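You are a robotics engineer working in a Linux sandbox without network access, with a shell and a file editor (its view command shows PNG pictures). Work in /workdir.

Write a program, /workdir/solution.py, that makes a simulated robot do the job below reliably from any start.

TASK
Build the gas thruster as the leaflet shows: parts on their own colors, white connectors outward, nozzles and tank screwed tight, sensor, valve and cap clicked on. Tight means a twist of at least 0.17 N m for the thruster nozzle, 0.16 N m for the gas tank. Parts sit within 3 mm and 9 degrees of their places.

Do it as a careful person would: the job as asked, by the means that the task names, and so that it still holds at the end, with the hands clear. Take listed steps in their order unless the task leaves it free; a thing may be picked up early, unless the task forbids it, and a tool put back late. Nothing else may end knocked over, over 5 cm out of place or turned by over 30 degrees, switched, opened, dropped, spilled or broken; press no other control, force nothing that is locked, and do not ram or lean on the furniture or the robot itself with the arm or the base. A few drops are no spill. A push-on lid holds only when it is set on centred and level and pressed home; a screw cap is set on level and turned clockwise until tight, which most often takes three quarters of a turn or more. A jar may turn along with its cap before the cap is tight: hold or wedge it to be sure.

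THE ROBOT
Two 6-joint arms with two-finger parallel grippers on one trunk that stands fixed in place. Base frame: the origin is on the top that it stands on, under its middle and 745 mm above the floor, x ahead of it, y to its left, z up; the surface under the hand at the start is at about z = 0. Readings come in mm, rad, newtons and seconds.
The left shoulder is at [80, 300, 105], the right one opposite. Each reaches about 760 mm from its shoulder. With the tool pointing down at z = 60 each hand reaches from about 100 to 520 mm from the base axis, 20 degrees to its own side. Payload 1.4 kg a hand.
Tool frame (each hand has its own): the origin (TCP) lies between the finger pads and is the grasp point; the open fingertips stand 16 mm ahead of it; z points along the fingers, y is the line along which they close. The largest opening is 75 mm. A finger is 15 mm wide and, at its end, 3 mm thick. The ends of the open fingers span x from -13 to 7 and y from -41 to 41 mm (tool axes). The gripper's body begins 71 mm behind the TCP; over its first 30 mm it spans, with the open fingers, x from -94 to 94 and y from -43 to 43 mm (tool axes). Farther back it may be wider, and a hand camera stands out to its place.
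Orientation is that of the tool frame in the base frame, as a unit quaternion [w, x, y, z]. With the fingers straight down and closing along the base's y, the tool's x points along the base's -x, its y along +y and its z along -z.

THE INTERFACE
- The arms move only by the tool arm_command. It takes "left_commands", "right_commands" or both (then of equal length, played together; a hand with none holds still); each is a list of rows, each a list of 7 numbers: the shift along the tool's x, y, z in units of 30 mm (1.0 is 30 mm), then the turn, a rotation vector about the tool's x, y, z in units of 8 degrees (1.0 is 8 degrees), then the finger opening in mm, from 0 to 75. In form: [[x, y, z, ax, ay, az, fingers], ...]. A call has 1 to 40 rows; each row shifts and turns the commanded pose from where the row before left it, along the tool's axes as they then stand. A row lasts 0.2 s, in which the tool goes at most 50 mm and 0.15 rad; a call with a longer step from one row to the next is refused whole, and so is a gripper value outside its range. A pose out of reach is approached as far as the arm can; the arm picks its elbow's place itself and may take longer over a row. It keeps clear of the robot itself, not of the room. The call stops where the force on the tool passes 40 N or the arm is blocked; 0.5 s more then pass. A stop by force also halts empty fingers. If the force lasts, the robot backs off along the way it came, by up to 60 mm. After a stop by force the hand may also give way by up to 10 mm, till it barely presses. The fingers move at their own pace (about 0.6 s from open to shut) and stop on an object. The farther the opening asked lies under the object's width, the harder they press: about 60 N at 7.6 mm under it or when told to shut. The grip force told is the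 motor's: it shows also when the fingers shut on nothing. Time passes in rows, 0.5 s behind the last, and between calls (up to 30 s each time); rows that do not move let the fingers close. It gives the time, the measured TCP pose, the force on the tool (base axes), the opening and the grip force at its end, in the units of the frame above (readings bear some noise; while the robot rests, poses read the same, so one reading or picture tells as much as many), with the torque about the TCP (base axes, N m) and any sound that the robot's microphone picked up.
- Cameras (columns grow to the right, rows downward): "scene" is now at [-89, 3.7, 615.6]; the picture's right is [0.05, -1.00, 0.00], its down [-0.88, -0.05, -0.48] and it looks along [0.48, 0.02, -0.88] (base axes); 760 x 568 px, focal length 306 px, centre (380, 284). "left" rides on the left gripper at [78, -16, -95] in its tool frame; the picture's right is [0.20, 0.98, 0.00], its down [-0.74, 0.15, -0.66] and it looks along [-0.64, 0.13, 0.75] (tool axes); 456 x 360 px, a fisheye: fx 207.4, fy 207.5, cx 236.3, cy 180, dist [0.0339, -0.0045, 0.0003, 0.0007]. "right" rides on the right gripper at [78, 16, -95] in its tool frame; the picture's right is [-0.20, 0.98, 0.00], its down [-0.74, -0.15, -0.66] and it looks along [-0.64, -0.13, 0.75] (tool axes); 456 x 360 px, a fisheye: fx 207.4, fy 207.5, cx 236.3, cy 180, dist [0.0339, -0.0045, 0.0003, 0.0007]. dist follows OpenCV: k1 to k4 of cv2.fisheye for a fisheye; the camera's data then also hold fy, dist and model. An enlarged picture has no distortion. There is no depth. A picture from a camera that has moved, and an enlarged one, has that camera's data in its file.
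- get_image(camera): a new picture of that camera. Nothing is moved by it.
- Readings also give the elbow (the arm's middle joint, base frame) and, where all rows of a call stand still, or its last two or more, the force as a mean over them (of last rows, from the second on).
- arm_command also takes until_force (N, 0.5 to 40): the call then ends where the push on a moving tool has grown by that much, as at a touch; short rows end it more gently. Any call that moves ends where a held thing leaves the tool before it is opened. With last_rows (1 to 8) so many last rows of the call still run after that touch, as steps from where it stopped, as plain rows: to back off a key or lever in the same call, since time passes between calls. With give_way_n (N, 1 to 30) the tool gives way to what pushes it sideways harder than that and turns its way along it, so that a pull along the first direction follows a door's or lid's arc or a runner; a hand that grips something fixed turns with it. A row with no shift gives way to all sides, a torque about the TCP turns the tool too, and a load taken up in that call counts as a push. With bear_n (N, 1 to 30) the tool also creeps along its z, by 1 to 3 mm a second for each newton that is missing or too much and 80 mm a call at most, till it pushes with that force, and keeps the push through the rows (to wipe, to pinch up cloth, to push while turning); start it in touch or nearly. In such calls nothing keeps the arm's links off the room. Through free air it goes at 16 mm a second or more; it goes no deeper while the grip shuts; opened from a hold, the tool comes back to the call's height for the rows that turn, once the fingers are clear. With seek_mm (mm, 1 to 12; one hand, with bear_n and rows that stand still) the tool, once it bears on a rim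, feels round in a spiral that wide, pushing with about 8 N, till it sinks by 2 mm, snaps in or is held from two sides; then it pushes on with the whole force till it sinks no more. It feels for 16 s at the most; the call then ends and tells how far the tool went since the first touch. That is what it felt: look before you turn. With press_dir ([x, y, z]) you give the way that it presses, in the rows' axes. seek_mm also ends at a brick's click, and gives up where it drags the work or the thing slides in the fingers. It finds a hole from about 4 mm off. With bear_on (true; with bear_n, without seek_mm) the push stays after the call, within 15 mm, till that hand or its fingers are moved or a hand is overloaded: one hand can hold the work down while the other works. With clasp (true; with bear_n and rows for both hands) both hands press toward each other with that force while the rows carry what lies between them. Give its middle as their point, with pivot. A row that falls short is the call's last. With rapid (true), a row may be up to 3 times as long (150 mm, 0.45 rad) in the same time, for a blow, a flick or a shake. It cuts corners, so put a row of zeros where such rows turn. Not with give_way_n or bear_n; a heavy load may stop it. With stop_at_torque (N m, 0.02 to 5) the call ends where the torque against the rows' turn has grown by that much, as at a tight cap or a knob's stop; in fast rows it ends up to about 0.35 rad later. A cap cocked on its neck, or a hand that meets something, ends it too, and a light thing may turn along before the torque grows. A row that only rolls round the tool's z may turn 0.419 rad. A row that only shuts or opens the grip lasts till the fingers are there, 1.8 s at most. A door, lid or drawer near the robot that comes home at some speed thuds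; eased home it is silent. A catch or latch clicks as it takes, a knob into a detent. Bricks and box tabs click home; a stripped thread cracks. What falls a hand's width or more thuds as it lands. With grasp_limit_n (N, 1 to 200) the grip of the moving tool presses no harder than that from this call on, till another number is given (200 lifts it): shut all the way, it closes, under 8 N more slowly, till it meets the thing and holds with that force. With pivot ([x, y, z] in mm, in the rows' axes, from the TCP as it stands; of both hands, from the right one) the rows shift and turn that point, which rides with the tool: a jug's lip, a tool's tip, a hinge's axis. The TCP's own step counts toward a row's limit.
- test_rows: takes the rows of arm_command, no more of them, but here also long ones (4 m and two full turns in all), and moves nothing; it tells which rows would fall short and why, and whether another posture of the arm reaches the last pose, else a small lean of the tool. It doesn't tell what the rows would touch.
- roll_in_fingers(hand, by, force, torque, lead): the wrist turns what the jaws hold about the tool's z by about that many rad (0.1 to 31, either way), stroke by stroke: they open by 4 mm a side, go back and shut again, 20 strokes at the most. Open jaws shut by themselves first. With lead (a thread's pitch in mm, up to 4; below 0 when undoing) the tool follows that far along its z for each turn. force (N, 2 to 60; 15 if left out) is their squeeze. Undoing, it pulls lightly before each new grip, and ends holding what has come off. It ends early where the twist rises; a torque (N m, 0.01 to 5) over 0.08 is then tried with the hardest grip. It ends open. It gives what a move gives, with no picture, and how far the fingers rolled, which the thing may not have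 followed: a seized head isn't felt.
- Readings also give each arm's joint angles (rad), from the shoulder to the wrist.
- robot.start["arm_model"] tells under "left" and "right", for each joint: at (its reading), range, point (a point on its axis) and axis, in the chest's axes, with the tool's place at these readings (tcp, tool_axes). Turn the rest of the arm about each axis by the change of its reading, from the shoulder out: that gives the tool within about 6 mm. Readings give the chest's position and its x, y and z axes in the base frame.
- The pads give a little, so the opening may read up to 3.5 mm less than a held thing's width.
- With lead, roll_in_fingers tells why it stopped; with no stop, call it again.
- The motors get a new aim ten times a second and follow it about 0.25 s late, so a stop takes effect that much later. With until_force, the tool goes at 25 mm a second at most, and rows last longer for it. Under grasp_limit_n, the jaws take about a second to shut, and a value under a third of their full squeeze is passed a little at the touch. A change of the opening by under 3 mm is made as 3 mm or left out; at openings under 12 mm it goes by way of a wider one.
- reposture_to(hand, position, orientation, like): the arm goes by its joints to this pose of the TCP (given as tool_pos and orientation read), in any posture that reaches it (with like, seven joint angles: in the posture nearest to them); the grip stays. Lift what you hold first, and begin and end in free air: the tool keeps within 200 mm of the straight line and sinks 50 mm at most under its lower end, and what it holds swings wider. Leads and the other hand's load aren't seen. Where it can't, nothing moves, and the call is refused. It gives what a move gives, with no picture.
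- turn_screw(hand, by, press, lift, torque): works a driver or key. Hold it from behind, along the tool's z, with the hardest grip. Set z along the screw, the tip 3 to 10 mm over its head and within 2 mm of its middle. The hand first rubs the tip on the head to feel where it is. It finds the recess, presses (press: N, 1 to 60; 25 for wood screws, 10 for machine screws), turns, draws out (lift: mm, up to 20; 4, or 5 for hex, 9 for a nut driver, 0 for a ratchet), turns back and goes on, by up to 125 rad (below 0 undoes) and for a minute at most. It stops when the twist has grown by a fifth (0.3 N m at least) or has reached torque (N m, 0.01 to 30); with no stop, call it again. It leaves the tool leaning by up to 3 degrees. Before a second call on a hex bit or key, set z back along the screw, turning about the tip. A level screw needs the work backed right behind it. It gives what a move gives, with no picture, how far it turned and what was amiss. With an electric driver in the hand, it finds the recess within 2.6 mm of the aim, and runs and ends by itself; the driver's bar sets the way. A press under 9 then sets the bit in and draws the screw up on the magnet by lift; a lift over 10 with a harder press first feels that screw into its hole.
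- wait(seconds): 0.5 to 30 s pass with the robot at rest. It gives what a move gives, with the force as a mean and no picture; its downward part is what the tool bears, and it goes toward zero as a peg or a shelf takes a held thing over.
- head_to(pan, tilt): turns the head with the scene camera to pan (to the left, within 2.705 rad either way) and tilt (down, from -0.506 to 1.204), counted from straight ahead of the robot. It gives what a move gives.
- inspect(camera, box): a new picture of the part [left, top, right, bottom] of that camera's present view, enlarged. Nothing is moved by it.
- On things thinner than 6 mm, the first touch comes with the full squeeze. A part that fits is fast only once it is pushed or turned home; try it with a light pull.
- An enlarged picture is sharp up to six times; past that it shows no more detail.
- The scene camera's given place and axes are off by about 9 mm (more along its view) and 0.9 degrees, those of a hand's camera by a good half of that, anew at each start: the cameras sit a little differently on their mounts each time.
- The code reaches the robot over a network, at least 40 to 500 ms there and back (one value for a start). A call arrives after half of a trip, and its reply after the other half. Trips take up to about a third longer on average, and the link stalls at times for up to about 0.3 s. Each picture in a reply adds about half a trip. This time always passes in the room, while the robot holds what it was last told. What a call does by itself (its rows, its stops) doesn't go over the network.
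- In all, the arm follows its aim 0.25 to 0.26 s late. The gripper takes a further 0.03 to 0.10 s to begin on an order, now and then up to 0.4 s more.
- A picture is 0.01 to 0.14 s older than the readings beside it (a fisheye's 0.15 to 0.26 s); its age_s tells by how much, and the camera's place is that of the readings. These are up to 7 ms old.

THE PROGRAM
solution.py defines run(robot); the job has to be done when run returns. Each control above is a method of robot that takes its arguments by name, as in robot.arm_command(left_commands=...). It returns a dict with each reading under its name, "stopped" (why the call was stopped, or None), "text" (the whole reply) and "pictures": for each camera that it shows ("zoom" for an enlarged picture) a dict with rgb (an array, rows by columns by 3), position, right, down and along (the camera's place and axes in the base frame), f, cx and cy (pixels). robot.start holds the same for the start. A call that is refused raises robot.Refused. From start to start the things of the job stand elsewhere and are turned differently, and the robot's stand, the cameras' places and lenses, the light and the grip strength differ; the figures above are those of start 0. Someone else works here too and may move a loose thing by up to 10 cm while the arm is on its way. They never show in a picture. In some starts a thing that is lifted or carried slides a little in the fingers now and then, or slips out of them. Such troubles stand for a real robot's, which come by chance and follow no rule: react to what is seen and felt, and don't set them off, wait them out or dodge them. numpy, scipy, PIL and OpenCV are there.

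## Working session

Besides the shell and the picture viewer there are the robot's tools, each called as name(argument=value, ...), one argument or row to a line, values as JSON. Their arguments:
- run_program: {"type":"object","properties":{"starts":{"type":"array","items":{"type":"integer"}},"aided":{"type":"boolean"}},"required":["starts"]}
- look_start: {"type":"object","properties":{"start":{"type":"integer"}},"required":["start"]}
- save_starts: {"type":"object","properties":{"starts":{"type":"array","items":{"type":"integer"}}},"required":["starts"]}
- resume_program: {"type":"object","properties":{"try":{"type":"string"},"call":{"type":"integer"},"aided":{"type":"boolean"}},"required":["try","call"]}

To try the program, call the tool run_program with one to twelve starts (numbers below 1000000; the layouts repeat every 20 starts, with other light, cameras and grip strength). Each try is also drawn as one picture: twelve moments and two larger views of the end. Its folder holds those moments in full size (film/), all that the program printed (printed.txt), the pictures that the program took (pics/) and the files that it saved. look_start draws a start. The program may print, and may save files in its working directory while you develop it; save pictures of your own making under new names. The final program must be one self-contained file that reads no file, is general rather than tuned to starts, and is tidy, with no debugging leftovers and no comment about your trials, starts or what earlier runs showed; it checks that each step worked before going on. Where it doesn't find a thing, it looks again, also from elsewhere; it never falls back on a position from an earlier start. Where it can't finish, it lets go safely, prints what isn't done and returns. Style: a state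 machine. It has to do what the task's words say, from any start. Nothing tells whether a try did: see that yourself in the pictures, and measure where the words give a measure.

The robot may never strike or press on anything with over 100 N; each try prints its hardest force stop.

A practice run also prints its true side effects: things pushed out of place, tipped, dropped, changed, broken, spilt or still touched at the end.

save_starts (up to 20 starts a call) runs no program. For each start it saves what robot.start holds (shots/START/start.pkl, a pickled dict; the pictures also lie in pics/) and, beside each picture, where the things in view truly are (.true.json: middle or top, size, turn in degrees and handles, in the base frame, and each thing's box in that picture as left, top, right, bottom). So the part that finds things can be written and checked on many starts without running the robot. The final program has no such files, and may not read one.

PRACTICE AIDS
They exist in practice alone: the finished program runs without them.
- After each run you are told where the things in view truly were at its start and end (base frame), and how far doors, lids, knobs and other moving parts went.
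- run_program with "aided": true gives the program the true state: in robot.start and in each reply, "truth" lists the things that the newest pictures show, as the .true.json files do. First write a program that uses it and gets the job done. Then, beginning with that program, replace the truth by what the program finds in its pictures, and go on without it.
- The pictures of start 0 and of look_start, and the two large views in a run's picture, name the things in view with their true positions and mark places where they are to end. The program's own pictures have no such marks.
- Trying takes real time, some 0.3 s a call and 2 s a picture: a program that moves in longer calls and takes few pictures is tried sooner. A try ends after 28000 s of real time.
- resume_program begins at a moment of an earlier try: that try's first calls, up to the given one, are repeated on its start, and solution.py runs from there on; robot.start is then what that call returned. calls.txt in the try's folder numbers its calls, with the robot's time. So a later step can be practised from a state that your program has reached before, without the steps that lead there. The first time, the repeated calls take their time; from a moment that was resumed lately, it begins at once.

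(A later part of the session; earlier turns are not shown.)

```bash
cd /workdir && sed -n 1090,1650p solution.py
```

```text
OWN_RADII = np.array([62, 63, 45, 42, 42, 46, 40, 35, 25])  # round the arm's stand and those places
BODY = np.array([-44, 0, -115, 1])  # a point of the tool that the robot keeps off the arm's stand
PALM = np.array([[-38, 0, -54, 1], [17, 0, -76, 1]])  # and those that it keeps off its trunk
TRUNK = np.array([-45, 0, 107])
POLE = [column(53, 0, 90), column(25, 0, 520).at(pose(90 * UP, rotation((0, -0.34, 0))))]  # that carries the head


class Thing:
    """The manifold, the leaflet or a part. A loose one has its x, y and yaw in the belief."""

    def __init__(self, world, kind, frame, deviation=40.0, merit=1.0):
        self.world, self.kind, self.merit = world, kind, merit
        self.put(frame, deviation)

    def put(self, frame, deviation):
        self.seat = None  # its pose on the manifold, once it sits there
        self.screwed = 0.0  # how far it has been turned down its thread
        level = frame[:3, 0] if abs(frame[2, 0]) < 0.7 else np.cross(frame[:3, 1], UP)
        place = [frame[0, 3], frame[1, 3], math.atan2(level[1], level[0])]
        self.rest = inverse(self.placed(place, np.eye(4))) @ frame
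        self.world.rig.belief.reset(self, place, self.deviation(deviation))

    @property
    def turns(self):
        """Whether it looks different when it is turned on the spot."""
        return not self.kind.round or (self.seat is None and abs(self.rest[2, 2]) < 0.7)

    def deviation(self, distance):
        return [distance, distance, distance / 40 if self.turns else 1e-6]

    def loosen(self, distance):
        self.world.rig.belief.loosen(self, self.deviation(distance))

    @property
    def doubt(self):
        """How far from where it is believed to be it is looked for."""
        return float(np.clip(6 + 2.5 * self.world.rig.belief.deviation(self)[:2].max(), 12, 30))

    def placed(self, place, rest):
        return upright(place[0], place[1], 0, place[2]) @ rest

    @property
    def holder(self):
        return next((arm for arm in self.world.rig.arms if arm.load is self), None)

    @property
    def frame(self):
        if self.holder:
            return self.holder.tool @ self.holder.grip
        if self.seat is not None:
            return self.world.manifold.frame @ self.seat
        return self.placed(self.world.rig.belief[self], self.rest)

    @property
    def centre(self):
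        return carry(self.frame, (0, 0, min(self.kind.height, 30 + self.kind.height / 4) / 2))


class World:
    """What is known of the things on the table."""

    def __init__(self, rig):
        self.rig, self.manifold, self.leaflet, self.parts = rig, None, None, []
        self.bare = np.zeros(len(CELLS), bool)  # the cells in which nothing was seen
        self.seen = []  # points where parts have stood
        self.tumbled = set()  # kinds of which a part may have fallen over
        self.misses = []  # points where a part was not when the hand came for it
        self.snags = []  # poses of the tool with which something went wrong

    @property
    def things(self):
        return [thing for thing in (self.manifold, self.leaflet) if thing] + self.parts

    @property
    def loose_parts(self):
        return [part for part in self.parts if part.seat is None]

    def lacking(self, merit=0.0):
        """The kinds of which not all parts are known, with at least this merit."""
        return {kind for kind, count in KIT.items()
                if sum(part.kind is kind and part.merit > merit for part in self.parts) < count}

    def neighbours(self, part, reach):
        """The loose parts within reach of one, the nearest first."""
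        apart = {other: np.linalg.norm(other.centre - part.centre) for other in self.loose_parts if other is not part}
        return [other for other in sorted(apart, key=apart.get) if apart[other] < reach]

    def forget(self, part):
        """Strike out a part that is not where it was, and those next to it; they may have fallen over."""
        self.misses.append(part.centre)
        for one in (part, *self.neighbours(part, 45)):
            self.tumbled.add(one.kind)
            self.parts.remove(one)

    def snag_cost(self, tool):
        """What speaks against a pose of the tool: that much the same has gone wrong before."""
        count = sum(np.all(np.abs(difference(tool, snag)) < spread(12, 12)) for snag in self.snags)
        return 6 * count if count < 3 else np.inf

    def covers(self, points, margin):
        """Which points lie over the stretch of table between the arms and the kit, or within margin."""
        corners = [arm.chain.foot for arm in self.rig.arms] + self.seen + [thing.centre for thing in self.things]
        planes = ConvexHull(np.array(corners)[:, :2]).equations
        return (points[:, :2] @ planes[:, :2].T + planes[:, 2]).max(1) < margin

    def assembly(self):
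        """The manifold with all that sits on it."""
        return Group([(MANIFOLD.shape, np.eye(4))]
                     + [(part.kind.shape, part.seat) for part in self.parts if part.seat is not None])

    def blockers(self, camera, point=None, size=0.0, ignoring=()):
        """What may hide something of that size at a point from a camera; with no point, anything."""
        eye, found = camera.view[:3, 3], []
        for thing in self.things:
            off = thing.centre - eye
            if point is not None:
                off = off - (point - eye) * np.clip(off @ (point - eye) / np.sum((point - eye) ** 2), 0, 1)
            if thing not in ignoring and (point is None or np.linalg.norm(off) < 0.8 * (size + thing.kind.size) + 15):
                found.append((thing.kind.shape, thing.frame))
        for arm in self.rig.arms:
            found += arm.blockers() if arm is camera else [(Shape([Balls(limb_balls(arm))]), np.eye(4))]
        return found

    def blockers_of(self, camera, thing):
        together = [part for part in self.parts if part.seat is not None] if thing is self.manifold else []
        return self.blockers(camera, thing.centre, thing.kind.size, [thing, *together])

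    def bulks(self, ignoring=()):
        return POLE + [bulk.at(thing.frame) for thing in self.things for bulk in thing.kind.bulks
                                if thing not in ignoring and not thing.holder]

    def obstacles(self, arm, ignoring=()):
        bulks = self.bulks(ignoring)
        for other in self.rig.arms:
            if other is not arm:
                bulks += [column(r + 30, z - r - 30, z + r + 30, (x, y)) for x, y, z, r in limb_balls(other) if r > 17]
                bulks.append(column(80, 0, 150, other.chain.foot[:2]))
        return bulks

    def observe(self, picture, thing, found):
        """Take a sighting into the belief; gives the thing's pose as that picture has it."""
        seen = inverse(picture.frame) @ found.frame
        lever = np.eye(6)
        lever[:3, 3:] = -np.cross(np.eye(3), found.frame[:3, 3] - picture.eye)
        noise = np.linalg.inv(found.information + np.diag(spread(1e-4, 1)))
        noise += lever @ np.diag(spread(0.5, 0.12) ** 2) @ lever.T
        if thing is not self.manifold:
            sight = np.concatenate([found.frame[:3, 3] - picture.eye, np.zeros(3)])
            noise += np.outer(sight, sight) * 0.012 ** 2 + np.diag(spread(0.2, 2.5) ** 2)

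        def residual(errors, place):
            return difference(picture.locate(errors) @ seen, thing.placed(place, thing.rest))

        if not self.rig.belief.update([picture.camera, thing], residual, noise):
            thing.loosen(40)
            if not self.rig.belief.update([picture.camera, thing], residual, noise, gate=45):
                return None
        picture.frame = picture.locate(picture.camera.errors)
        return picture.frame @ seen


def load_balls(arm):
    """Balls over what the hand holds, in the tool's frame."""
    if arm.load is None:
        return None
    balls = part_balls(arm.load.kind)
    return np.hstack([carry(arm.grip, balls[:, :3]), balls[:, 3:]])


def link_balls(points):
    """For each posture's joint points, balls (x, y, z, radius) that fill an arm from shoulder to wrist."""
    shoulder, elbow, wrist, knuckle = np.moveaxis(points[:, 1:5], 1, 0)
    side, along = unit(np.cross(elbow - shoulder, wrist - elbow)), unit(wrist - elbow)
    crook = elbow + 14 * along + 58 * np.cross(along, side)
    motor = knuckle + 50 * np.cross(unit(knuckle - wrist), side)
    centres = [*np.linspace(shoulder, elbow, 7)[1:], *np.linspace(crook, wrist, 7), knuckle, motor]
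    radii = [36, 36, 36, 36, 40, 46, 46, 42, 38, 36, 36, 36, 42, 42, 38]
    return np.dstack([np.stack(centres, 1), np.tile(radii, (len(points), 1))])


def tool_balls(arm, tools, opening, load=None):
    """For each pose of the tool, balls that fill the hand and a load's balls."""
    local = hand_balls(opening, arm.mount)
    local = local if load is None else np.vstack([load, local])
    centres = local[:, :3] @ tools[:, :3, :3].transpose(0, 2, 1) + tools[:, None, :3, 3]
    return np.dstack([centres, np.tile(local[:, 3], (len(tools), 1))])


def limb_balls(arm):
    """Balls that fill an arm as it stands, from its foot to its fingers."""
    tools, points = arm.forward(arm.joints[None])
    stand = np.column_stack([np.linspace(arm.chain.foot + 30 * UP, points[0, 1], 3), (38, 36, 32)])
    return np.vstack([stand, link_balls(points)[0], tool_balls(arm, tools, arm.reading("finger_gap"))[0]])


def own_gaps(arm, tools, points, hand):
    """For each posture, how far the hand's balls are from the room that the robot keeps round itself."""
    stand = np.broadcast_to(arm.chain.foot + [[0, 0, 35], [0, 0, 105]], (len(tools), 2, 3))
    links = [points[:, joint] * (1 - part) + points[:, joint + 1] * part for joint, part in OWN_PLACES]
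    own, hand = np.concatenate([stand, np.stack(links, 1)], 1), hand[:, hand[0, :, 3] > 5]
    apart = np.linalg.norm(hand[:, :, None, :3] - own[:, None], axis=-1) - hand[..., 3:] - OWN_RADII
    body = (tools @ BODY)[:, :3] - arm.chain.foot
    palm = (tools @ PALM.T)[:, :3].transpose(0, 2, 1) - TRUNK
    palm[..., 2] = np.maximum(palm[..., 2], 0)
    return np.min([apart.min((1, 2)), np.linalg.norm(palm, axis=-1).min(1) - 126,
                   corner_distance(np.hypot(body[:, 0], body[:, 1]) - 148, body[:, 2] - 270)], 0)


def gaps(arm, joints, opening, obstacles, load=None, horizon=30.0):
    """For each posture, the gaps to the table, to the arm itself and to each obstacle."""
    tools, points = arm.forward(joints)
    hand = tool_balls(arm, tools, opening, load)
    balls = np.concatenate([link_balls(points), hand], 1)
    centres, radii = balls[..., :3], balls[0, :, 3]
    result = np.full((len(joints), 2 + len(obstacles)), horizon)
    wobble = np.clip(np.linalg.norm(centres - tools[:, None, :3, 3], axis=-1) / 9 - 4, 0, 12)  # by errors of angle
    result[:, 0] = (centres[..., 2] - np.where(radii > 2, radii + wobble, 0)).min(1)
    result[:, 1] = own_gaps(arm, tools, points, hand)
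    middles = (centres.min(0) + centres.max(0)) / 2
    reaches = np.linalg.norm(centres - middles, axis=-1).max(0) + radii + horizon
    for index, bulk in enumerate(obstacles):
        near = bulk.distance(middles) < reaches
        if near.any():
            result[:, 2 + index] = (bulk.distance(centres[:, near]) - radii[near]).min(1)
    return np.minimum(result, horizon)


# ---------------------------------------------------------------- sighting known things

WINDOWS = (14, 10, 7, 5, 3, 3)  # pixels within which edges are sought, round by round
QUARTER_TURNS = [upright(0, 0, 0, quarter * math.pi / 2) for quarter in range(4)]


def sight(world, picture, thing, radius, tilt=1.0):
    """Fit a thing within radius of where it is believed to be; None if it isn't there."""
    shape = world.assembly() if thing is world.manifold else thing.kind.shape
    blockers, frame, best = world.blockers_of(picture.camera, thing), thing.frame, None
    for turn in (0, 0.06, -0.06, 0.15, -0.15, 0.28, -0.28) if thing.turns else (0,):
        start, _ = search(picture, shape, nudged(frame, np.array([0, 0, 0, 0, 0, turn])), radius, blockers, 3.0)
        deviation = spread((radius, radius, 1 + 3 * tilt), (tilt, tilt, 5 if thing.turns else 0.01))
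        found = fit(picture, shape, start, deviation, blockers, WINDOWS)
        best = found if best is None or found.count > best.count else best
        if best.support > 0.72:
            break
    if thing is not world.manifold and best.support > 0.35:
        change, best = tell_apart(picture, thing.kind, best, blockers, thing.kind in world.tumbled, bias=5)
        if change is not None:
            thing.put(frame @ change, 10.0)
    return best if best.support > 0.5 and best.count >= 25 else None


def tell_apart(picture, kind, found, blockers, tumbled, bias=0.0):
    """Try the other ways to lie that look much the same; gives the change to the best one, and its fit."""
    if not tumbled:
        turns = [] if kind.round else [turn[:3, :3] for turn in QUARTER_TURNS[1:]]
    elif kind.round:
        turns = [] if kind in (FILTER, TANK, COLLAR) else [rotation((math.pi, 0, 0))]
    else:
        turns = Rotation.create_group("O").as_matrix()

    def rate(one):
        return (one.evidence * math.sqrt(painted(picture, kind, one.frame, blockers) + 0.01)
                + (0 if kind.round else connector_evidence(picture, one.frame, blockers)))

    middle, best = pose(kind.height / 2 * UP), (rate(found) + bias, None, found)
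    for change in (middle @ pose(matrix=turn) @ inverse(middle) for turn in turns):
        if kind.round or (found.frame @ change)[2, 0] > -0.7:
            other = fit(picture, kind.shape, found.frame @ change, spread(2, 1), blockers, WINDOWS[2:])
            best = max(best, (rate(other), change, other), key=lambda one: one[0])
    return best[1:]


def connector_evidence(picture, frame, blockers):
    """What speaks for (above 0) or against a coil's connector standing where the frame has it."""
    _, _, contrasts, pixels, steps = picture.trace(CONNECTOR, frame, blockers)
    if len(pixels) == 0:
        return 0.0
    offsets, strength = find_edges(picture, pixels, unit(steps), contrasts, 4)
    near = np.abs(offsets) < np.maximum(0.45 * np.linalg.norm(steps, axis=1), 1.2)
    return float(np.sum(near * edge_trust(strength) - 0.45))


def patch_in_view(picture, kind, frame, blockers=()):
    """The points of a part's tinted surface that a picture should show."""
    points = carry(frame, kind.patch)
    hidden = [shape.hides(place, picture.eye, points, -1.0) for shape, place in [(kind.shape, frame), *blockers]]
    return points[~np.any(hidden, 0)]


def painted(picture, kind, frame, blockers):
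    """The share of a part's tinted surface that has its tint in a picture."""
    pixels = picture.project(patch_in_view(picture, kind, frame, blockers))
    return picture.sample(pixels, np.float32(picture.mask(kind.tint))).mean() if len(pixels) else 0.0


def check(world, arm, thing, radius=None, tilt=0.5):
    """Look at a thing with a hand's camera; gives its pose as seen from there."""
    radius = radius or thing.doubt
    picture = arm.look(thing.centre, min(0.75 * thing.kind.size, 105) + radius)
    found = sight(world, picture, thing, radius, tilt)
    frame = found and world.observe(picture, thing, found)
    if frame is None:
        raise Lost(thing)
    return frame


def check_load(world, arm):
    """Measure how the load sits in the fingers, unless most of it is hidden; false if it sits badly."""
    part, tool = arm.load, arm.tool
    picture = arm.look(part.centre, 0.7 * part.kind.size + 5)
    picture.frame = arm.true_mount(arm.errors)
    blockers = [(shape, inverse(tool) @ frame) for shape, frame in world.blockers_of(arm, part)]
    centre = pose((0, 0, part.kind.height / 2))
    shape, prior = Group([(part.kind.shape, inverse(centre))]), arm.grip @ centre
    if len(picture.trace(shape, prior, blockers)[0]) < 24:
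        return True
    deviation, best, rating = spread((1.5, 0.7, 2), (1, 4, 1.5)), None, -np.inf
    for aside, slide, pitch in itertools.product((0, -3, 3), (0, 1.5, 3, 5, 8), (0, -0.07, 0.07)):
        if aside and best.support > 0.65:
            break
        start = nudged(prior, np.array([*(aside, 0, 0) - slide * tool[2, :3], 0, pitch, 0]))
        found = fit(picture, shape, start, deviation, blockers, WINDOWS[1:], prior)
        value = found.support - 0.02 * np.linalg.norm(difference(found.frame, prior) / deviation)
        best, rating = (found, value) if value > rating else (best, rating)
    if best.support < 0.45:
        return False
    arm.grip = best.frame @ inverse(centre)
    return True


def check_seat(world, arm, part, seat):
    """Measure how a part sits on its seat; gives its pose on the manifold, or None if it isn't seen there."""
    world.manifold.loosen(4)
    manifold = check(world, arm, world.manifold)
    picture = arm.look(part.centre, 0.75 * part.kind.size + 6)
    home, blockers = manifold @ seat.home, world.blockers_of(arm, part)
    deviation = spread((0.6, 0.6, 4), (2, 2, 5 if part.turns else 0.01))
    fits = [fit(picture, part.kind.shape, shifted(home, height * UP), deviation, blockers, WINDOWS)
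            for height in {0, 2, 4, 6, 9, round(part.seat[2, 3] - seat.home[2, 3]), seat.guide}]
    found = max(fits, key=lambda one: one.support * min(one.count, 60))
    if found.support < 0.45 or found.evidence < 16:
        return None
    frame, believed = found.frame, manifold @ part.seat
    if not part.kind.round:
        frame = max((frame @ turn for turn in QUARTER_TURNS), key=lambda one: connector_evidence(picture, one, blockers)
                    + 6 * (one[:3, 0] @ believed[:3, 0] > 0.7))
    return inverse(manifold) @ frame


# ---------------------------------------------------------------- finding things anew

TILE = 1 / 8  # half the height of an enlarged picture, as a share of the plain view


def readings_at(picture, image, points, places):
    """For each place (x, y, yaw): what the image has where these points of a thing there would be."""
    flat = (points[:, 0] + 1j * points[:, 1]) * np.exp(1j * places[:, 2:]) + places[:, :1] + 1j * places[:, 1:2]
    pixels = picture.project(np.stack(np.broadcast_arrays(flat.real, flat.imag, points[:, 2]), -1))
    return picture.sample(pixels, image) * picture.shows(pixels)[..., None]


def best_places(rate, places, steps, count):
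    """The best of the places that lie apart, each made finer; gives their scores and frames."""
    scores, best = np.concatenate([rate(chunk) for chunk in np.array_split(places, len(places) // 400 + 1)]), []
    for _ in range(count):
        place = places[np.argmax(scores)]
        alike = np.abs(np.column_stack([places[:, :2] - place[:2], wrap(places[:, 2] - place[2])])) < 2.5 * steps
        scores[alike.all(1)] = -np.inf
        for scale in (1, 0.4, 0.15):
            near = place + grid(*[np.linspace(-1, 1, 7)] * 3) * steps * scale
            place = near[np.argmax(rate(near))]
        best.append((rate(place[None])[0], upright(place[0], place[1], 0, place[2])))
    return sorted(best, key=lambda one: -one[0])


def guess_leaflet(picture, blockers):
    """Where the leaflet stands, by the dark patches on its page; None if it isn't seen."""
    page = np.random.default_rng(0).uniform((0, -205, 5), (0, 205, 295), (400, 3))
    ink = np.any([(page[:, 1] > y0) & (page[:, 1] < y1) & (page[:, 2] > z0) & (page[:, 2] < z1)
                  for y0, y1, z0, z1 in PRINT], 0)
    table = grid([-14], np.arange(-190, 200, 12), [0])
    points, paper = np.vstack([carry(SHEET, page), table]), np.append(~ink, np.zeros(len(table)))
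    far = picture.eye + 2000 * picture.rays(grid(*[np.arange(4, side, 8) for side in picture.size]))
    free = ~np.any([shape.hides(frame, picture.eye, far, 8.0) for shape, frame in blockers], 0)
    free = cv2.resize(np.float32(free.reshape(picture.size // 8).T), picture.size)
    grey = np.log(picture.blurred(2).mean(-1) + 20) - np.log(picture.blurred(14).mean(-1) + 20)
    layers = np.dstack([np.clip(grey, -0.3, 0.3), free])

    def rate(places):
        values, weights = np.moveaxis(readings_at(picture, layers, points, places), -1, 0)
        values, marks = (weights * (one - (weights * one).sum(1, keepdims=True) / (weights.sum(1, keepdims=True) + 1))
                         for one in (values, paper))
        return np.sum(unit(values) * unit(marks), 1) * np.sqrt(weights.mean(1))

    places = grid(np.arange(200, 760, 20), np.arange(-600, 600, 20), np.arange(-1.2, 1.25, 0.12))
    bearings = np.arctan2(places[:, 1] - picture.eye[1], places[:, 0] - picture.eye[0])
    score, frame = best_places(rate, places[np.abs(places[:, 2] - bearings) < 0.7], np.array([20, 20, 0.12]), 6)[0]
    if score > 0.48:
        return fit(picture, LEAFLET.shape, frame, spread((10, 10, 0.1), (0.01, 0.01, 2)), blockers, (7, 5, 4, 3))


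def guess_manifold(picture):
    """Frames in which the manifold's coloured places fall on their colours, the likeliest first."""
    tints = [BLUE_TINT] * 2 + [GREEN_TINT] * 2 + [RED_TINT, YELLOW_TINT]
    points = np.array([(*place, PLATE_TOP + 3) for place in
                       (*STEMS["blue"], *STEMS["green"], STUDS["cap"], STUDS["sensor"])])
    masks = [cv2.GaussianBlur(np.float32(picture.mask(tint)), (0, 0), 2) for tint in tints]
    anchors = [(picture.on_level(pixel, PLATE_TOP + 3), point) for point, tint in zip(points[:4], tints)
               for pixel in spots(picture, tint, 5)]
    places = np.array([(*(anchor - rotation((0, 0, yaw)) @ point)[:2], yaw) for anchor, point in anchors
                       for yaw in np.arange(0, math.tau, 0.08)])

    def rate(places):
        return sum(np.sqrt(np.minimum(readings_at(picture, mask, point[None], places)[:, 0, 0], 0.5))
                   for mask, point in zip(masks, points))

    return [frame for _, frame in best_places(rate, places, np.array([8, 8, 0.1]), 4)] if anchors else []


def spots(picture, tint, least):
    """The middles of the spots that have a tint and at least so many pixels."""
    mask = cv2.morphologyEx(picture.mask(tint), cv2.MORPH_CLOSE, np.ones((3, 3)))
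    _, _, sizes, middles = cv2.connectedComponentsWithStats(mask)
    return middles[1:][sizes[1:, cv2.CC_STAT_AREA] >= least] + 0.5


@dataclass
class Sighting:
    kind: Kind
    frame: np.ndarray  # resting on what bears it
    found: Fit
    merit: float


def identify(picture, pixel, kind, rests, blockers):
    """How a part of this kind, resting in one of these ways, best explains a tinted spot."""
    starts = []
    for rest in rests:
        turns = not kind.round or abs(rest[2, 2]) < 0.7
        for yaw in np.arange(16 if turns else 1) * math.tau / 16:
            frame = upright(*picture.on_level(pixel, 10)[:2], 0, yaw) @ rest
            middle = patch_in_view(picture, kind, frame).mean(0)
            frame = shifted(frame, picture.on_level(pixel, middle[2]) - middle)
            starts.append((*search(picture, kind.shape, frame, 3 + kind.width / 4, blockers), turns))
    sightings = []
    for frame, _, turns in sorted(starts, key=lambda start: -start[1])[:2 + 2 * len(rests)]:
        found = fit(picture, kind.shape, frame, spread(10, (0.5, 0.5, 10 if turns else 0.01)), blockers, (6, 4, 3, 3))
        frame = nudged(frame, difference(found.frame, frame) * (0, 0, 0, 0, 0, 1))
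        merit = found.support * min(found.count / 40, 1) * math.sqrt(painted(picture, kind, found.frame, blockers))
        sightings.append(Sighting(kind, frame, found, merit - 0.04 * (frame[2, 2] < 0.7)))
    best = max(sightings, key=lambda sighting: sighting.merit)
    if not kind.round and best.merit > 0.3:
        change, best.found = tell_apart(picture, kind, best.found, blockers, tumbled=len(rests) > 1)
        best.frame = best.frame if change is None else best.frame @ change
    return best


def examine(world, picture):
    """Take note of the loose parts that an enlarged picture shows; a fallen one may lie on the manifold."""
    fixed = [(thing.kind.shape, thing.frame) for thing in world.things if thing not in world.loose_parts]
    arms = world.blockers(picture.camera, ignoring=world.things)
    plate, sightings = MANIFOLD.bulks[0].at(world.manifold.frame), []
    for kind, floor in [*((kind, 0) for kind in KIT), *((kind, PLATE_TOP) for kind in world.tumbled)]:
        rests = [shifted(rest, floor * UP) for rest in resting_poses(kind)[:None if kind in world.tumbled else 1]]
        for pixel in spots(picture, kind.tint, 25):
            point = picture.on_level(pixel, floor + 8)[None]
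            borne = plate.distance(point) < 10 if floor else within_range(world, point)
            if picture.shows(pixel, 20) and borne[0] \
                    and not any(shape.hides(frame, picture.eye, point, 1.0)[0] for shape, frame in fixed):
                sightings.append(identify(picture, pixel, kind, rests, fixed + arms))
    for sighting in sorted(sightings, key=lambda one: -one.merit):
        admit(world, picture, sighting)


def admit(world, picture, sighting):
    """Count a sighting as a part, unless it is poor or something better is known in its place."""
    centre = carry(sighting.frame, (0, 0, min(sighting.kind.height, 30 + sighting.kind.height / 4) / 2))
    worth = sighting.merit - 0.15 * sum(np.linalg.norm(centre - miss) < 20 for miss in world.misses)
    rivals = [part for part in world.parts
              if np.linalg.norm((part.centre - centre)[:2]) < 0.46 * (part.kind.width + sighting.kind.width)]
    fellows = [part for part in world.parts if part.kind is sighting.kind and part not in rivals]
    if len(fellows) >= KIT[sighting.kind]:
        rivals.append(min(fellows, key=lambda part: part.merit + (part.seat is not None)))
    if worth < 0.42 or any(rival.merit >= worth or rival.seat is not None for rival in rivals):
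        return
    part = Thing(world, sighting.kind, sighting.frame, merit=worth)
    if world.observe(picture, part, sighting.found) is not None:
        world.parts = [other for other in world.parts if other not in rivals] + [part]
        world.seen.append(part.centre)


def within_range(world, points):
    """Which points of the table may hold parts: near the manifold, in reach, and before the wall."""
    reach = np.min([np.linalg.norm(points - arm.chain.foot, axis=1) for arm in world.rig.arms], 0)
    wall = LEAFLET.bulks[-1].at(world.leaflet.frame)
    return (np.linalg.norm(points - world.manifold.centre, axis=1) < 640) & (reach < 800) & (wall.distance(points) > 0)


def note_bare(world, picture, cells):
    """Mark which of these cells show nothing but table."""
    light = np.log(picture.blurred(1.5) + 30)
    slope = np.hypot(*(np.abs(cv2.Sobel(light, cv2.CV_32F, *order)).max(-1) for order in ((1, 0), (0, 1))))
    busy = cv2.dilate(np.float32(slope > 0.3), np.ones((25, 25)))
    world.bare[cells] = picture.sample(picture.project(CELLS[cells]), busy)[:, 0] < 0.5


def sweep(world, camera, unseen, focus):
    """Examine what a camera sees of the unseen cells, from the focus outward; yields after each picture."""
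    view = camera.view
    pixels = [camera.lens.project(carry(inverse(view), CELLS + z * UP)) for z in (0, 40)]
    half = TILE * camera.limits[1] * camera.aspect
    centres = grid(*[np.linspace(side, limit - side, 13) for side, limit in zip(half, camera.limits)])
    holds = np.all([np.all(np.abs(level - centres[:, None]) < half - 9, -1) for level in pixels], 0)
    todo = unseen & holds.any(0)
    for (shape, frame), z in itertools.product(world.blockers(camera), (0, 30)):
        todo[todo] = ~shape.hides(frame, view[:3, 3], CELLS[todo] + z * UP, 10.0)
    order = np.argsort(np.linalg.norm(CELLS - focus, axis=1))
    while todo.any():
        first = order[np.argmax(todo[order])]
        tile = np.argmax(holds[:, first] * (holds & todo).sum(1))
        cells = holds[tile] & todo
        todo &= ~cells
        if cells.sum() >= 10:
            picture = camera.zoom(centres[tile], half[1])
            examine(world, picture)
            note_bare(world, picture, cells)
            unseen &= ~cells
            yield


def find_manifold(world):
    """Look for the manifold with the head; tells whether it is found."""
    head, known = world.rig.head, world.manifold and world.manifold.frame
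    guesses = guess_manifold(head.whole())
    for frame in ([] if known is None else [known]) + guesses:
        if world.manifold is None:
            world.manifold = Thing(world, MANIFOLD, frame)
        world.manifold.put(frame, 40)
        picture = head.look(world.manifold.centre, 135)
        found = sight(world, picture, world.manifold, 20, 2)
        if found and world.observe(picture, world.manifold, found) is not None:
            return True
    if known is None:
        world.manifold = None
    else:
        world.manifold.put(known, 10)
    return False


def find_leaflet(world):
    """Look for the leaflet with the head; tells whether it is found."""
    picture = world.rig.head.whole()
    found = guess_leaflet(picture, world.blockers(picture.camera, ignoring=world.things))
    if found:
        world.leaflet = Thing(world, LEAFLET, upright(*found.frame[:2, 3], 0, yaw_of(found.frame)))
        world.observe(picture, world.leaflet, found)
    return bool(found)


# ---------------------------------------------------------------- planning
```

```bash
cd /workdir && sed -n 1650,2210p solution.py
```

```text
TOOL_DOWN = pose(matrix=np.diag([-1.0, 1.0, -1.0]))
SPINS = 24  # ways round a round part that are tried
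TILT_STEP = 9
RAISED = [(-0.1, 1.6, 1.05, math.pi / 2), (-0.35, 1.6, 1.45, math.pi / 2)]  # the middle joints, to swing round with
PARKED = np.array([0.0, -0.72, 2.0, 1.4, math.pi / 2, 0.0])
STROKE_COST = 5.0  # the most that a pose within a screwing stroke may cost
LEG_COST = 5.0  # of setting a part down and taking it anew
FAR = 620.0  # a part beyond this that cannot be gripped is drawn nearer before the assembly grows in the way
DRAG, DRAG_DEPTH = 100.0, 16.0  # how far a part is drawn, and how far under its top the fingertips then aim


@dataclass(frozen=True)
class Grasp:
    """The tool at a part. Angles are in degrees; with a tilt above 0 the camera sinks."""
    kind: Kind
    level: float
    depth: float
    tilt: int
    spin: int
    slant: int = 0  # by so much the closing fingers turn a coil

    @property
    def across(self):
        """Whether the fingers close on a coil's connector."""
        return not self.kind.round and self.spin % 180 != 0

    @property
    def width(self):
        return 33 if self.across else self.kind.width

    @property
    def opening(self):
        return self.width + 12 + abs(self.slant) // 4

    @property
    def point(self):
        return np.array([4.5 * self.across, 0, self.level])

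    def frame(self):
        return (upright(*self.point, math.radians(self.spin + self.slant)) @ TOOL_DOWN
                @ pose(matrix=rotation((0, -math.radians(self.tilt), 0))) @ pose((0, 0, -self.depth)))

    def family(self, lean=0):
        """Grasps of one family hold a part alike."""
        return self.level, self.depth, (self.tilt + lean) % 360, 0 if self.kind.round else self.spin


@dataclass
class Touch:
    """The shut fingertips just over a part, in place of a grasp."""
    frame: np.ndarray
    opening = 0


@functools.cache
def grasps_for(kind, purpose):
    """The grasps with which to "take", "set" down or "fit" a kind of part."""
    spins = range(0, 360, 360 // SPINS if kind.round else 90)
    if purpose == "fit":
        choices = kind.levels[:1 if kind.round else 2], [PADS], range(-36, 46, TILT_STEP), spins
    else:
        slants = (0, -20, 20) if purpose == "take" and not kind.round else (0,)
        choices = kind.levels, [PADS, TIPS], range(-180, 180, TILT_STEP), spins, slants
    return [Grasp(kind, *choice) for choice in itertools.product(*choices)]


@dataclass
class Hold:
    """An arm's way to hold a part at a place."""
    arm: Arm
    grasp: Grasp
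    place: np.ndarray
    way: np.ndarray  # the shift that takes the fingers clear
    cost: float
    seat: Seat = None
    stroke: float = 0.0  # how far the part can be turned clockwise from there

    @property
    def tool(self):
        return self.place @ self.grasp.frame

    @property
    def opening(self):
        return self.grasp.opening - (4 if self.seat else 0)


def find_holds(world, kind, place, purpose, part=None, seat=None):
    """The best hold of each arm and family at a place, which may be that of a part or a seat."""
    grasps = grasps_for(kind, purpose)
    tools = place @ np.array([grasp.frame for grasp in grasps])
    openings = np.array([grasp.opening - (4 if seat else 0) for grasp in grasps])
    usable = (np.abs(tools[:, 2, 1]) < 0.12) & (tools[:, 2, 2] < -0.5)
    top = carry(place, (0, 0, kind.height / 2))[2] + max(kind.height, kind.width) / 2
    ways = 8 * UP - tools[:, :3, 2] * np.minimum(top - tools[:, 2, 3:] + 26, 70)
    if seat:
        ways[:] = max(seat.entry, kind.height - kind.levels[0] + 22) * UP
    tilts, holds = np.degrees(np.arccos(np.clip(-tools[:, 2, 2], -1, 1))), {}
    for arm in world.rig.arms:
        if np.linalg.norm(place[:3, 3] - arm.chain.foot) > 790:
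            continue
        costs, obstacles = np.full(len(grasps), np.inf), world.obstacles(arm, [part])
        for opening in set(openings[usable]):
            group = usable & (openings == opening)
            costs[group] = rate_ways(arm, tools[group], ways[group], opening, obstacles)
        for index in np.flatnonzero(np.isfinite(costs)):
            grasp, stroke = grasps[index], 0
            cost = costs[index] + (tilts[index] / (seat.lean if seat else 30)) ** 1.5 + 2 * grasp.across
            cost += 0.5 * (grasp.level != kind.levels[0]) + 2 * (grasp.depth != PADS) + 3 * (grasp.slant != 0)
            cost += world.snag_cost(tools[index])
            if seat and seat.pitch:
                ahead = costs[index - index % SPINS + (index - np.arange(1, 15)) % SPINS]
                stroke = int(np.argmin(np.append(ahead < STROKE_COST, False)))
                cost += 16 / stroke + np.mean(ahead[:stroke]) / 2 if stroke > 1 else np.inf
            key = (arm, grasp.family())
            if cost < (holds[key].cost if key in holds else np.inf):
                holds[key] = Hold(arm, grasp, place, ways[index], cost, seat, stroke * math.tau / SPINS)
    return holds


def rate_ways(arm, tools, ways, opening, obstacles):
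    """What it costs to move the tool from each pose along its way; infinite where it cannot."""
    costs, live = np.zeros(len(tools)), np.arange(len(tools))
    for part in (0, 1, 0.5):
        poses = tools[live].copy()
        poses[:, :3, 3] += part * ways[live]
        joints, room = arm.solve(poses)
        live, joints, room = live[room > 0.07], joints[room > 0.07], room[room > 0.07]
        if len(live) == 0:
            break
        gap = gaps(arm, joints, opening, obstacles)
        cost = 0.08 / room + 0.3 * np.maximum(1.1 - joints[:, 2], 0) / (joints[:, 2] - 0.2) * 4
        cost += 3 * np.exp(-np.maximum(gap[:, 1:], 0) / 5).sum(1) + 0.05 * joints[:, 5] ** 2
        costs[live] = np.maximum(costs[live], cost)
        live = live[gap.min(1) > 1.5]
    result = np.full(len(tools), np.inf)
    result[live] = costs[live]
    return result


def room_at(world, points):
    """How far points of the table are from anything that is known or was seen there."""
    room = np.min([bulk.distance(points) for bulk in world.bulks()], 0)
    return np.minimum(room, cKDTree(CELLS[~world.bare]).query(points)[0] + 15) * world.covers(points, 0)


def free_spots(world):
    """Clear spots on the table that suit the one arm, the other and both."""
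    feet = np.array([arm.chain.foot for arm in world.rig.arms])
    points = grid(np.arange(100, 640, 30), np.arange(-630, 640, 30), [10.0])
    room = room_at(world, points)
    points, room = points[room > 50], room[room > 50]
    awkward = np.abs(np.linalg.norm(points[:, None] - feet, axis=-1) - 400) ** 2 / 300
    spots = []
    for scores in (np.minimum(room, 130) - part for part in (awkward.max(1), *awkward.T) for _ in range(2)):
        for spot in spots:
            scores[np.linalg.norm(points - spot, axis=1) < 90] = -np.inf
        if np.isfinite(scores).any():
            spots.append(points[np.argmax(scores)])
    return spots


@dataclass
class Leg:
    """A part's next journey: how it is taken, and how it is then fitted or set down."""
    part: Thing
    take: Hold
    leave: Hold
    cost: float = 0.0
    tries: int = 0  # at entering the seat
    spin: int = None  # the side from which the part counts as held

    def adopt(self, hold):
        """A round part is alike from all sides, so let it count as held from the side that a hold has."""
        if self.part.kind.round:
            turn = (self.take.grasp.spin if self.spin is None else self.spin) - hold.grasp.spin
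            hold.arm.grip, self.spin = hold.arm.grip @ upright(0, 0, 0, math.radians(turn)), hold.grasp.spin


def best_leg(legs):
    return min(legs, key=lambda leg: leg.cost, default=None)


def plan_leg(world, seats):
    """The first leg of the cheapest way to bring a part to one of these seats."""
    for part in world.loose_parts:
        far = all(np.linalg.norm(part.centre - arm.chain.foot) > FAR for arm in world.rig.arms)
        leg = far and not find_holds(world, part.kind, part.frame, "take", part) and plan_drag(world, [part])
        if leg:
            return leg
    takes, onward = {}, {}
    for seat in seats:
        ends = onward.setdefault(seat.kind, {})
        for key, hold in find_holds(world, seat.kind, world.manifold.frame @ seat.home, "fit", seat=seat).items():
            ends[key] = min(ends.get(key, (np.inf,)), (hold.cost, hold), key=lambda end: end[0])
    for part in world.parts:
        if part.kind in onward and part.seat is None:
            takes[part] = find_holds(world, part.kind, part.frame, "take", part)

    def cheapest():
        return best_leg(Leg(part, hold, onward[part.kind][key][1], hold.cost + onward[part.kind][key][0])
                        for part, holds in takes.items() for key, hold in holds.items() if key in onward[part.kind])

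    for lying in (False, True):
        for kind, ends in onward.items():
            leg, least = cheapest(), min((cost for cost, _ in ends.values()), default=np.inf)
            if ends and (leg is None or leg.cost > least + LEG_COST + (30 if lying else 4)):
                extend_by_stops(find_stops(world, kind, lying), ends)
    leg = cheapest() or plan_drag(world, takes) or plan_clearing(world, takes)
    if leg is None:
        raise Lost(next(iter(takes)), "cannot be got at where it seems to be")
    return leg


def plan_clearing(world, parts):
    """How to get a loose neighbour of one of these parts out of the way, if there is a way."""
    for other in (other for part in parts for other in world.neighbours(part, 100)):
        takes = find_holds(world, other.kind, other.frame, "take", other)
        stops = find_stops(world, other.kind, lying=True) if takes else []
        leg = best_leg(Leg(other, takes[key], stop[key], takes[key].cost + stop[key].cost)
                       for stop in stops for key in takes if key in stop) or plan_drag(world, [other])
        if leg:
            return leg


def plan_drag(world, parts):
    """How to draw one of these parts, which lie too far off or too close to something, to a better place."""
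    legs = []
    for part, arm, angle in itertools.product(parts, world.rig.arms, np.arange(12) * math.tau / 12):
        shift, balls = DRAG * heading(angle), carry(part.frame, part_balls(part.kind)[:, :3])
        swept = balls + np.linspace(0, 1, 8)[:, None, None] * shift
        room = np.min([bulk.distance(swept).min(1) for bulk in world.bulks([part])], 0)
        if room.min() < min(room[0] - 1, 10):
            continue
        tools, costs = touches(arm, part, balls, heading(angle))
        low, ways = pose(-DRAG_DEPTH * UP) @ tools, 25 * UP - 40 * tools[:, :3, 2]
        obstacles, goal = world.obstacles(arm, [part]), part.centre + shift
        costs += np.maximum(*(rate_ways(arm, low, way, 0, obstacles) for way in (ways, 0 * ways + shift)))
        costs += abs(np.linalg.norm(goal - arm.chain.foot) - 400) / 10 - min(room_at(world, goal[None])[0], 70) / 8
        for index in np.flatnonzero(np.isfinite(costs)):
            touch = Touch(inverse(part.frame) @ tools[index])
            holds = [Hold(arm, touch, place, ways[index], 0.0) for place in (part.frame, shifted(part.frame, shift))]
            legs.append(Leg(part, *holds, costs[index] + world.snag_cost(tools[index])))
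    return best_leg(legs)


def touches(arm, part, balls, along):
    """Poses with the fingertips just over a part's back, or over a collar's inside, and their costs."""
    back = along * (np.max((part.centre - balls) @ along) + 7)
    points = [part.centre - back] + [part.centre + 14 * along] * (part.kind is COLLAR and not part.turns)
    bearing, top = math.atan2(*(part.centre - arm.chain.foot)[1::-1]), balls[:, 2].max() + 4
    angles = np.radians(grid((0, 25, 45, 54, 63), range(-90, 91, 45), range(-40, 41, 20)))
    tools = [upright(*point[:2], top, bearing + turn) @ TOOL_DOWN @ pose(matrix=rotation((0, -lean, 0)))
             @ upright(0, 0, -16, roll) for point in points for lean, roll, turn in angles]
    return np.array(tools), np.concatenate([np.abs(angles) @ (1, 0, 2) + 15 * index for index in range(len(points))])


def plan_regrip(world, part, seat):
    """How to take hold again of a part that is on its seat."""
    holds = find_holds(world, part.kind, part.frame, "fit", part, seat)
    if not holds:
        raise Trouble(f"the {part.kind.name} cannot be gripped on its seat")
    hold = min(holds.values(), key=lambda one: one.cost)
    return Leg(part, hold, hold)


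def plan_stop(world, leg):
    """Where to set down the part of a leg that cannot be gone on with."""
    key = leg.take.arm, leg.take.grasp.family()
    holds = [stop[key] for stop in find_stops(world, leg.part.kind, False) if key in stop]
    return min(holds, key=lambda hold: hold.cost, default=leg.take)


def find_stops(world, kind, lying):
    """For places where a part may be set down, maybe also on its side, the holds that it has there."""
    rests = [np.eye(4)] + lying * resting_poses(kind)[1:2 if kind.round else 3]
    return [find_holds(world, kind, upright(spot[0], spot[1], 0, yaw) @ rest, "set")
            for spot in free_spots(world) for rest in rests
            for yaw in np.arange(1 if kind.round and rest[2, 2] > 0.7 else 6) * math.tau / 6]


def extend_by_stops(stops, onward):
    """Add the holds that lead on by way of setting the part down, if need be leaning a little."""
    for _ in range(3):
        for holds in stops:
            rest = LEG_COST + min((hold.cost + onward[key][0] for key, hold in holds.items() if key in onward),
                                  default=np.inf)
            for hold, lean in itertools.product(holds.values(), range(-2, 3)):
                key, cost = (hold.arm, hold.grasp.family(lean * TILT_STEP)), hold.cost + rest + 3 * abs(lean) ** 3
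                if cost < onward.get(key, (np.inf,))[0]:
                    onward[key] = cost, hold


def rows_between(arm, first, last):
    """Postures from one to the other, close enough for a row each, easing in and out."""
    probes = first + np.linspace(0, 1, 9)[:, None] * (last - first)
    tools = arm.chain.forward(probes)[0]
    twists = np.array([difference(after, before) for before, after in zip(tools, tools[1:])])
    rows = 8 * max(np.linalg.norm(twists[:, :3], axis=1).max() / 38,
                   np.linalg.norm(twists[:, 3:], axis=1).max() / 0.135, 0.01)
    speeds = np.array([0.5, *np.ones(max(0, math.ceil(rows) - 1)), 0.5])
    return first + (np.cumsum(speeds) / speeds.sum())[:, None] * (last - first)


def escapes(arm, joints):
    """Postures that lie higher and nearer to the arm's foot than this one."""
    tool = arm.forward(joints)[0]
    outward = unit((tool[:3, 3] - arm.chain.foot) * (1, 1, 0))
    poses = [nudged(tool, np.concatenate([rise * UP - back * outward, lean * np.cross(outward, UP)]))
             for rise, back, lean in ((30, 0, 0), (65, 0, 0), (105, 0, 0), (40, 30, 0.1), (75, 40, 0.25),
                                      (120, 20, 0.4), (110, 110, 0.1), (70, 150, -0.15), (60, -40, 0))]
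    postures, room = arm.solve(poses)
    return [joints, *postures[room > 0.05], *np.array([[joints[0], *middle, joints[5]] for middle in RAISED])]


def plan_path(world, arm, goal):
    """Postures, one a row, that take the arm and its load to the goal clear of everything."""
    obstacles, load = world.obstacles(arm), load_balls(arm)
    opening = max(arm.opening, arm.reading("finger_gap"))
    start = arm.joints
    ends = arm.forward(np.array([start, goal]))[0][:, :3, 3]
    end_gaps = gaps(arm, np.array([start, goal]), opening, obstacles, load)

    def is_free(first, last, margin):
        postures = rows_between(arm, first, last)
        postures = np.vstack([postures, (postures + np.vstack([first, postures[:-1]])) / 2])
        away = np.linalg.norm(arm.forward(postures)[0][:, None, :3, 3] - ends, axis=-1)
        needed = np.minimum((end_gaps - 1.5 + away[..., None] / 8).min(1), margin)
        needed[:, 1] = np.minimum(needed[:, 1], 4)
        return (gaps(arm, postures, opening, obstacles, load) >= needed).all()

    for margin in (28, 18, 9):
        if is_free(start, goal, margin):
            return rows_between(arm, start, goal)
        outs = [way for way in escapes(arm, start) if is_free(start, way, margin)]
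        ins = [way for way in escapes(arm, goal) if is_free(way, goal, margin)]
        routes = [[start, out, back, goal] for out in outs for back in ins]
        for route in sorted(routes, key=lambda stops: np.abs(np.diff(stops, axis=0)[:, :5]).sum()):
            if is_free(route[1], route[2], margin):
                return np.vstack([rows_between(arm, first, last) for first, last in zip(route, route[1:])
                                  if first is not last])
    raise Trouble(f"the {arm.name} arm finds no clear way")


def viewpoints(world, arm, count):
    """Postures, as unlike each other as may be, from which the hand's camera sees the manifold."""
    centre = world.manifold.centre
    toward = centre - arm.chain.foot
    poses = []
    for turn, reach, tilt, lean, roll in itertools.product(
            (-0.6, -0.3, 0, 0.3, 0.6), (190, 260, 330, 400, 470), (0, 0.35, 0.7), (-0.3, 0, 0.3),
            (-1.5, -0.7, 0, 0.7, 1.5)):
        bearing = math.atan2(toward[1], toward[0]) + turn
        frame = upright(*(arm.chain.foot + reach * heading(bearing))[:2], 135, bearing) @ TOOL_DOWN
        poses.append(frame @ pose(matrix=rotation((0, -tilt, 0)) @ rotation((lean, 0, 0)) @ rotation((0, 0, roll))))
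    poses = np.array(poses)
    cameras = poses @ arm.mount
    local = np.einsum("nij,ni->nj", cameras[:, :3, :3], centre - cameras[:, :3, 3])
    distance, pixels = np.linalg.norm(local, axis=1), arm.lens.project(local)
    rim = 207 * 75 / distance
    seen = (np.abs(pixels[:, 0] - 236) + rim < 170) & (pixels[:, 1] - rim > 20) & (pixels[:, 1] + rim < 205)
    seen &= world.covers(poses[:, :3, 3], 40)
    joints, room = arm.solve(poses[seen])
    joints, distance = joints[room > 0.1], distance[seen][room > 0.1]
    clear = gaps(arm, joints, arm.opening, world.obstacles(arm), horizon=40)
    clear = (clear[:, 2:].min(1) > 30) & (clear[:, 1] > 10)
    joints, distance = joints[clear], distance[clear]
    if len(joints) == 0:
        raise Trouble(f"the {arm.name} hand finds no view of the manifold")
    chosen, joints = [joints[np.argmin(distance)]], joints[distance <= max(330, np.sort(distance)[:25].max())]
    while len(chosen) < count:
        apart = np.linalg.norm((joints[:, None] - chosen) * (2, 1, 1, 1, 2, 0.7), axis=-1).min(1)
        chosen.append(joints[np.argmax(apart)])
    return [chosen[0], *sorted(chosen[1:], key=lambda posture: posture[5])]


# ---------------------------------------------------------------- handling

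TOUCH = 3.0  # mm by which the aim lies under the tool when it bears lightly on something
INWARD, OUTWARD = 0.6, 1.5  # how far a parked arm may turn; inward, its elbow swings out toward the next bench


def go(world, arm, posture):
    """Take the arm to a posture by a clear way."""
    for _ in range(2):
        arm.move(plan_path(world, arm, posture), rest=2)
        arm.aim_known = False
        if np.abs(arm.joints - posture).max() < 0.06:
            return
        if np.linalg.norm(arm.reading("wrist_force")) > 6:
            break
    raise Blocked(f"the {arm.name} arm fell short")


def travel(world, arm, tool):
    """Take the tool to a pose; if there is no clear way, the other arm first turns aside."""
    joints, room = arm.solve([tool])
    if room[0] < 0:
        raise Trouble(f"the {arm.name} arm cannot reach that far")
    for swing in (OUTWARD / 2, OUTWARD):
        with contextlib.suppress(Trouble):
            plan_path(world, arm, joints[0])
            break
        park(world, next(other for other in world.rig.arms if other is not arm), swing)
    go(world, arm, joints[0])


def park(world, arm, swing=None):
    """Fold the arm up over its foot, turned outward by swing or about as it stands, if there is room."""
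    outward = np.sign(arm.chain.foot[1]) * arm.chain.axes[0, 2]
    swing = np.clip(outward * arm.joints[0], 0, OUTWARD) if swing is None else swing
    swings = np.maximum(swing + np.linspace(-1, 1, 11), -INWARD)
    postures = PARKED + np.outer(outward * swings, np.eye(6)[0])
    room = gaps(arm, postures, arm.opening, world.obstacles(arm), load_balls(arm), 20)[:, 2:].min(1)
    posture = postures[np.argmax(room - 10 * np.abs(swings - swing))]
    if np.abs(arm.joints - posture).max() > 0.06:
        go(world, arm, posture)


def vantages(world, thorough):
    """Bring the cameras to one viewpoint after another; yields the camera that is to look."""
    rig = world.rig
    yield rig.head
    pan, tilt = rig.robot.start["head pan, tilt"]
    near = rig.arms[int((world.manifold.centre[1] if world.manifold else pan) < 0)]
    views = [(0.0, 0.0, 0), (OUTWARD, 0.0, 0), (-INWARD, -INWARD, 0), (0.7, 0.4, 0)]
    for own, other, turn in views + thorough * [(0.0, 0.0, 0.7), (0.0, 0.0, -0.7), (0.3, -0.3, 0)]:
        for arm in rig.arms:
            with contextlib.suppress(Trouble):
                park(world, arm, own if arm is near else other)
        rig.head.turn(pan + turn, tilt)
        yield rig.head
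        yield from (arm for arm in rig.arms if thorough and arm.calibrated and not turn)


def calibrate(world, arm):
    """Learn an arm's errors from looks at the manifold."""
    failures = 0
    for index, posture in enumerate(viewpoints(world, arm, 8)):
        try:
            go(world, arm, posture)
            check(world, arm, world.manifold, *((40, 4) if failures == index else (20, 2)))
        except Trouble as trouble:
            failures += 1
            if failures > 3 or isinstance(trouble, Blocked) and failures > 1:
                raise Lost(world.manifold, f"is not seen well by the {arm.name} hand") from trouble
    arm.calibrated = True


def seat_views(world, arm):
    """Yields where the hand is, and then at other viewpoints of the manifold."""
    yield
    for posture in viewpoints(world, arm, 4):
        go(world, arm, posture)
        yield


def close_on(arm, part, grasp):
    """Shut the fingers on a part; they square it and centre it between them."""
    arm.set_fingers(0)
    if not grasp.width - 5 < arm.reading("finger_gap") < grasp.width + 2:
        raise Lost(part, "did not come between the fingers")
    grip = inverse(arm.tool) @ part.frame @ pose(grasp.point)
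    closing = grip[:3, :3] @ heading(math.radians(grasp.spin + 90))
    grip = nudged(grip, np.array([0, -grip[1, 3], 0, *np.cross(closing, (0, 1, 0))]))
    arm.load, arm.grip = part, grip @ pose(-grasp.point)


def reach_for(world, part, hold):
    """Bring the fingers to a part, as it is seen from close by."""
    arm = hold.arm
    arm.opening = hold.opening
    travel(world, arm, shifted(hold.tool, hold.way))
    check(world, arm, world.manifold if hold.seat else part)
    if not hold.seat and np.linalg.norm(difference(part.frame, hold.place)[3:]) > 0.4:
        raise Trouble(f"the {part.kind.name} lies another way than it seemed")
    tool = part.frame @ hold.grasp.frame
    if arm.distance(shifted(tool, hold.way)) > 3:
        arm.slide(shifted(tool, hold.way))
    arm.slide(shifted(tool, 0.3 * hold.way))
    arm.slide(tool, 4.0)
    arm.settle(tool)
    if arm.distance(tool) > 4:
        raise Lost(part, "or something by it is in the way of the fingers")


def drag(arm, shift, way):
    """Bear lightly on what is under the fingertips, draw it over the table and leave it."""
    down = -DRAG_DEPTH * UP
    path = np.vstack([np.linspace(0, down, 5)[1:], np.linspace(down, down + shift, 20),
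                      np.linspace(down + shift, shift + way, 8)])
    arm.move(arm.trace([shifted(arm.tool, point) for point in path]), rest=2)


def lift(world, arm, way):
    """Raise the load from the table: straight up, or the way that the hand came if that is clearer."""
    tool, obstacles = arm.tool, world.obstacles(arm)

    def clearance(shift):
        joints, room = arm.solve([shifted(tool, part * shift) for part in (0.3, 0.6, 1)])
        return gaps(arm, joints, arm.reading("finger_gap"), obstacles, load_balls(arm), 12)[:, 1:].min() \
            if room.min() > 0.04 else -np.inf

    way = max(50 * UP, 30 * UP + way / 2, way, key=clearance)
    arm.slide(shifted(tool, 8 * UP), 4.0)
    arm.slide(shifted(tool, way), 10.0, rest=2)


def let_go(arm, opening):
    """Stop bearing on the load and open the fingers."""
    arm.take_aim()
    arm.load = None
    arm.set_fingers(opening)


def withdraw(arm):
    """Draw the hand back from whatever is near its fingers, as far as the arm can."""
    tool = arm.tool
    for way in (-50 * tool[:3, 2] + 15 * UP, -30 * tool[:3, 2]):
        if tool[2, 3] < 150 and arm.solve([shifted(tool, way)])[1][0] > 0.02:
            return arm.slide(shifted(tool, way))


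def foot_offset(arm, target):
    """Where the load's foot is, from where it would be with the tool at the target."""
    return ((arm.tool - target) @ arm.grip)[:3, 3]


def sink(arm, target, bottom, first=11):
    """Lower the load straight down until it rests, or to bottom; gives its height over the target."""
    for step in itertools.chain([first], itertools.repeat(11, 8)):
        aimed = foot_offset(arm, target)[2] + arm.lead[2]
        drop = min(step, aimed - bottom)
        if drop < 0.5:
            break
        arm.nudge(*[np.array([0, 0, -part, 0, 0, 0]) for part in np.linspace(0, drop, math.ceil(drop / 3) + 1)[1:]])
        if arm.lead[2] < -TOUCH:
            break
    return foot_offset(arm, target)[2]


def set_down(world, hold):
    """Stand or lay the load on the table at a hold's place."""
    arm, part = hold.arm, hold.arm.load
    lowest = carry(hold.tool @ arm.grip, part_balls(part.kind)[:, :3])[:, 2].min() - 2
    tool = shifted(hold.tool, -lowest * UP)
    travel(world, arm, shifted(tool, hold.way))
    arm.slide(shifted(tool, 5 * UP), 6.0)
    if sink(arm, tool, -9) > 5 and arm.reading("wrist_force")[2] < -arm.lead[2] / 4:
        raise Blocked(f"the {part.kind.name} does not come down to the table")
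    shift = (arm.tool @ arm.grip - hold.place)[:3, 3] * (1, 1, 0)
    let_go(arm, hold.opening)
    part.put(shifted(hold.place, shift), 3.0)
    arm.slide(shifted(arm.tool, hold.way), rest=2)
    check(world, arm, part)


# ---------------------------------------------------------------- fitting

CLICK_FORCES = (11, 17, 23, 28, 32)  # N
```

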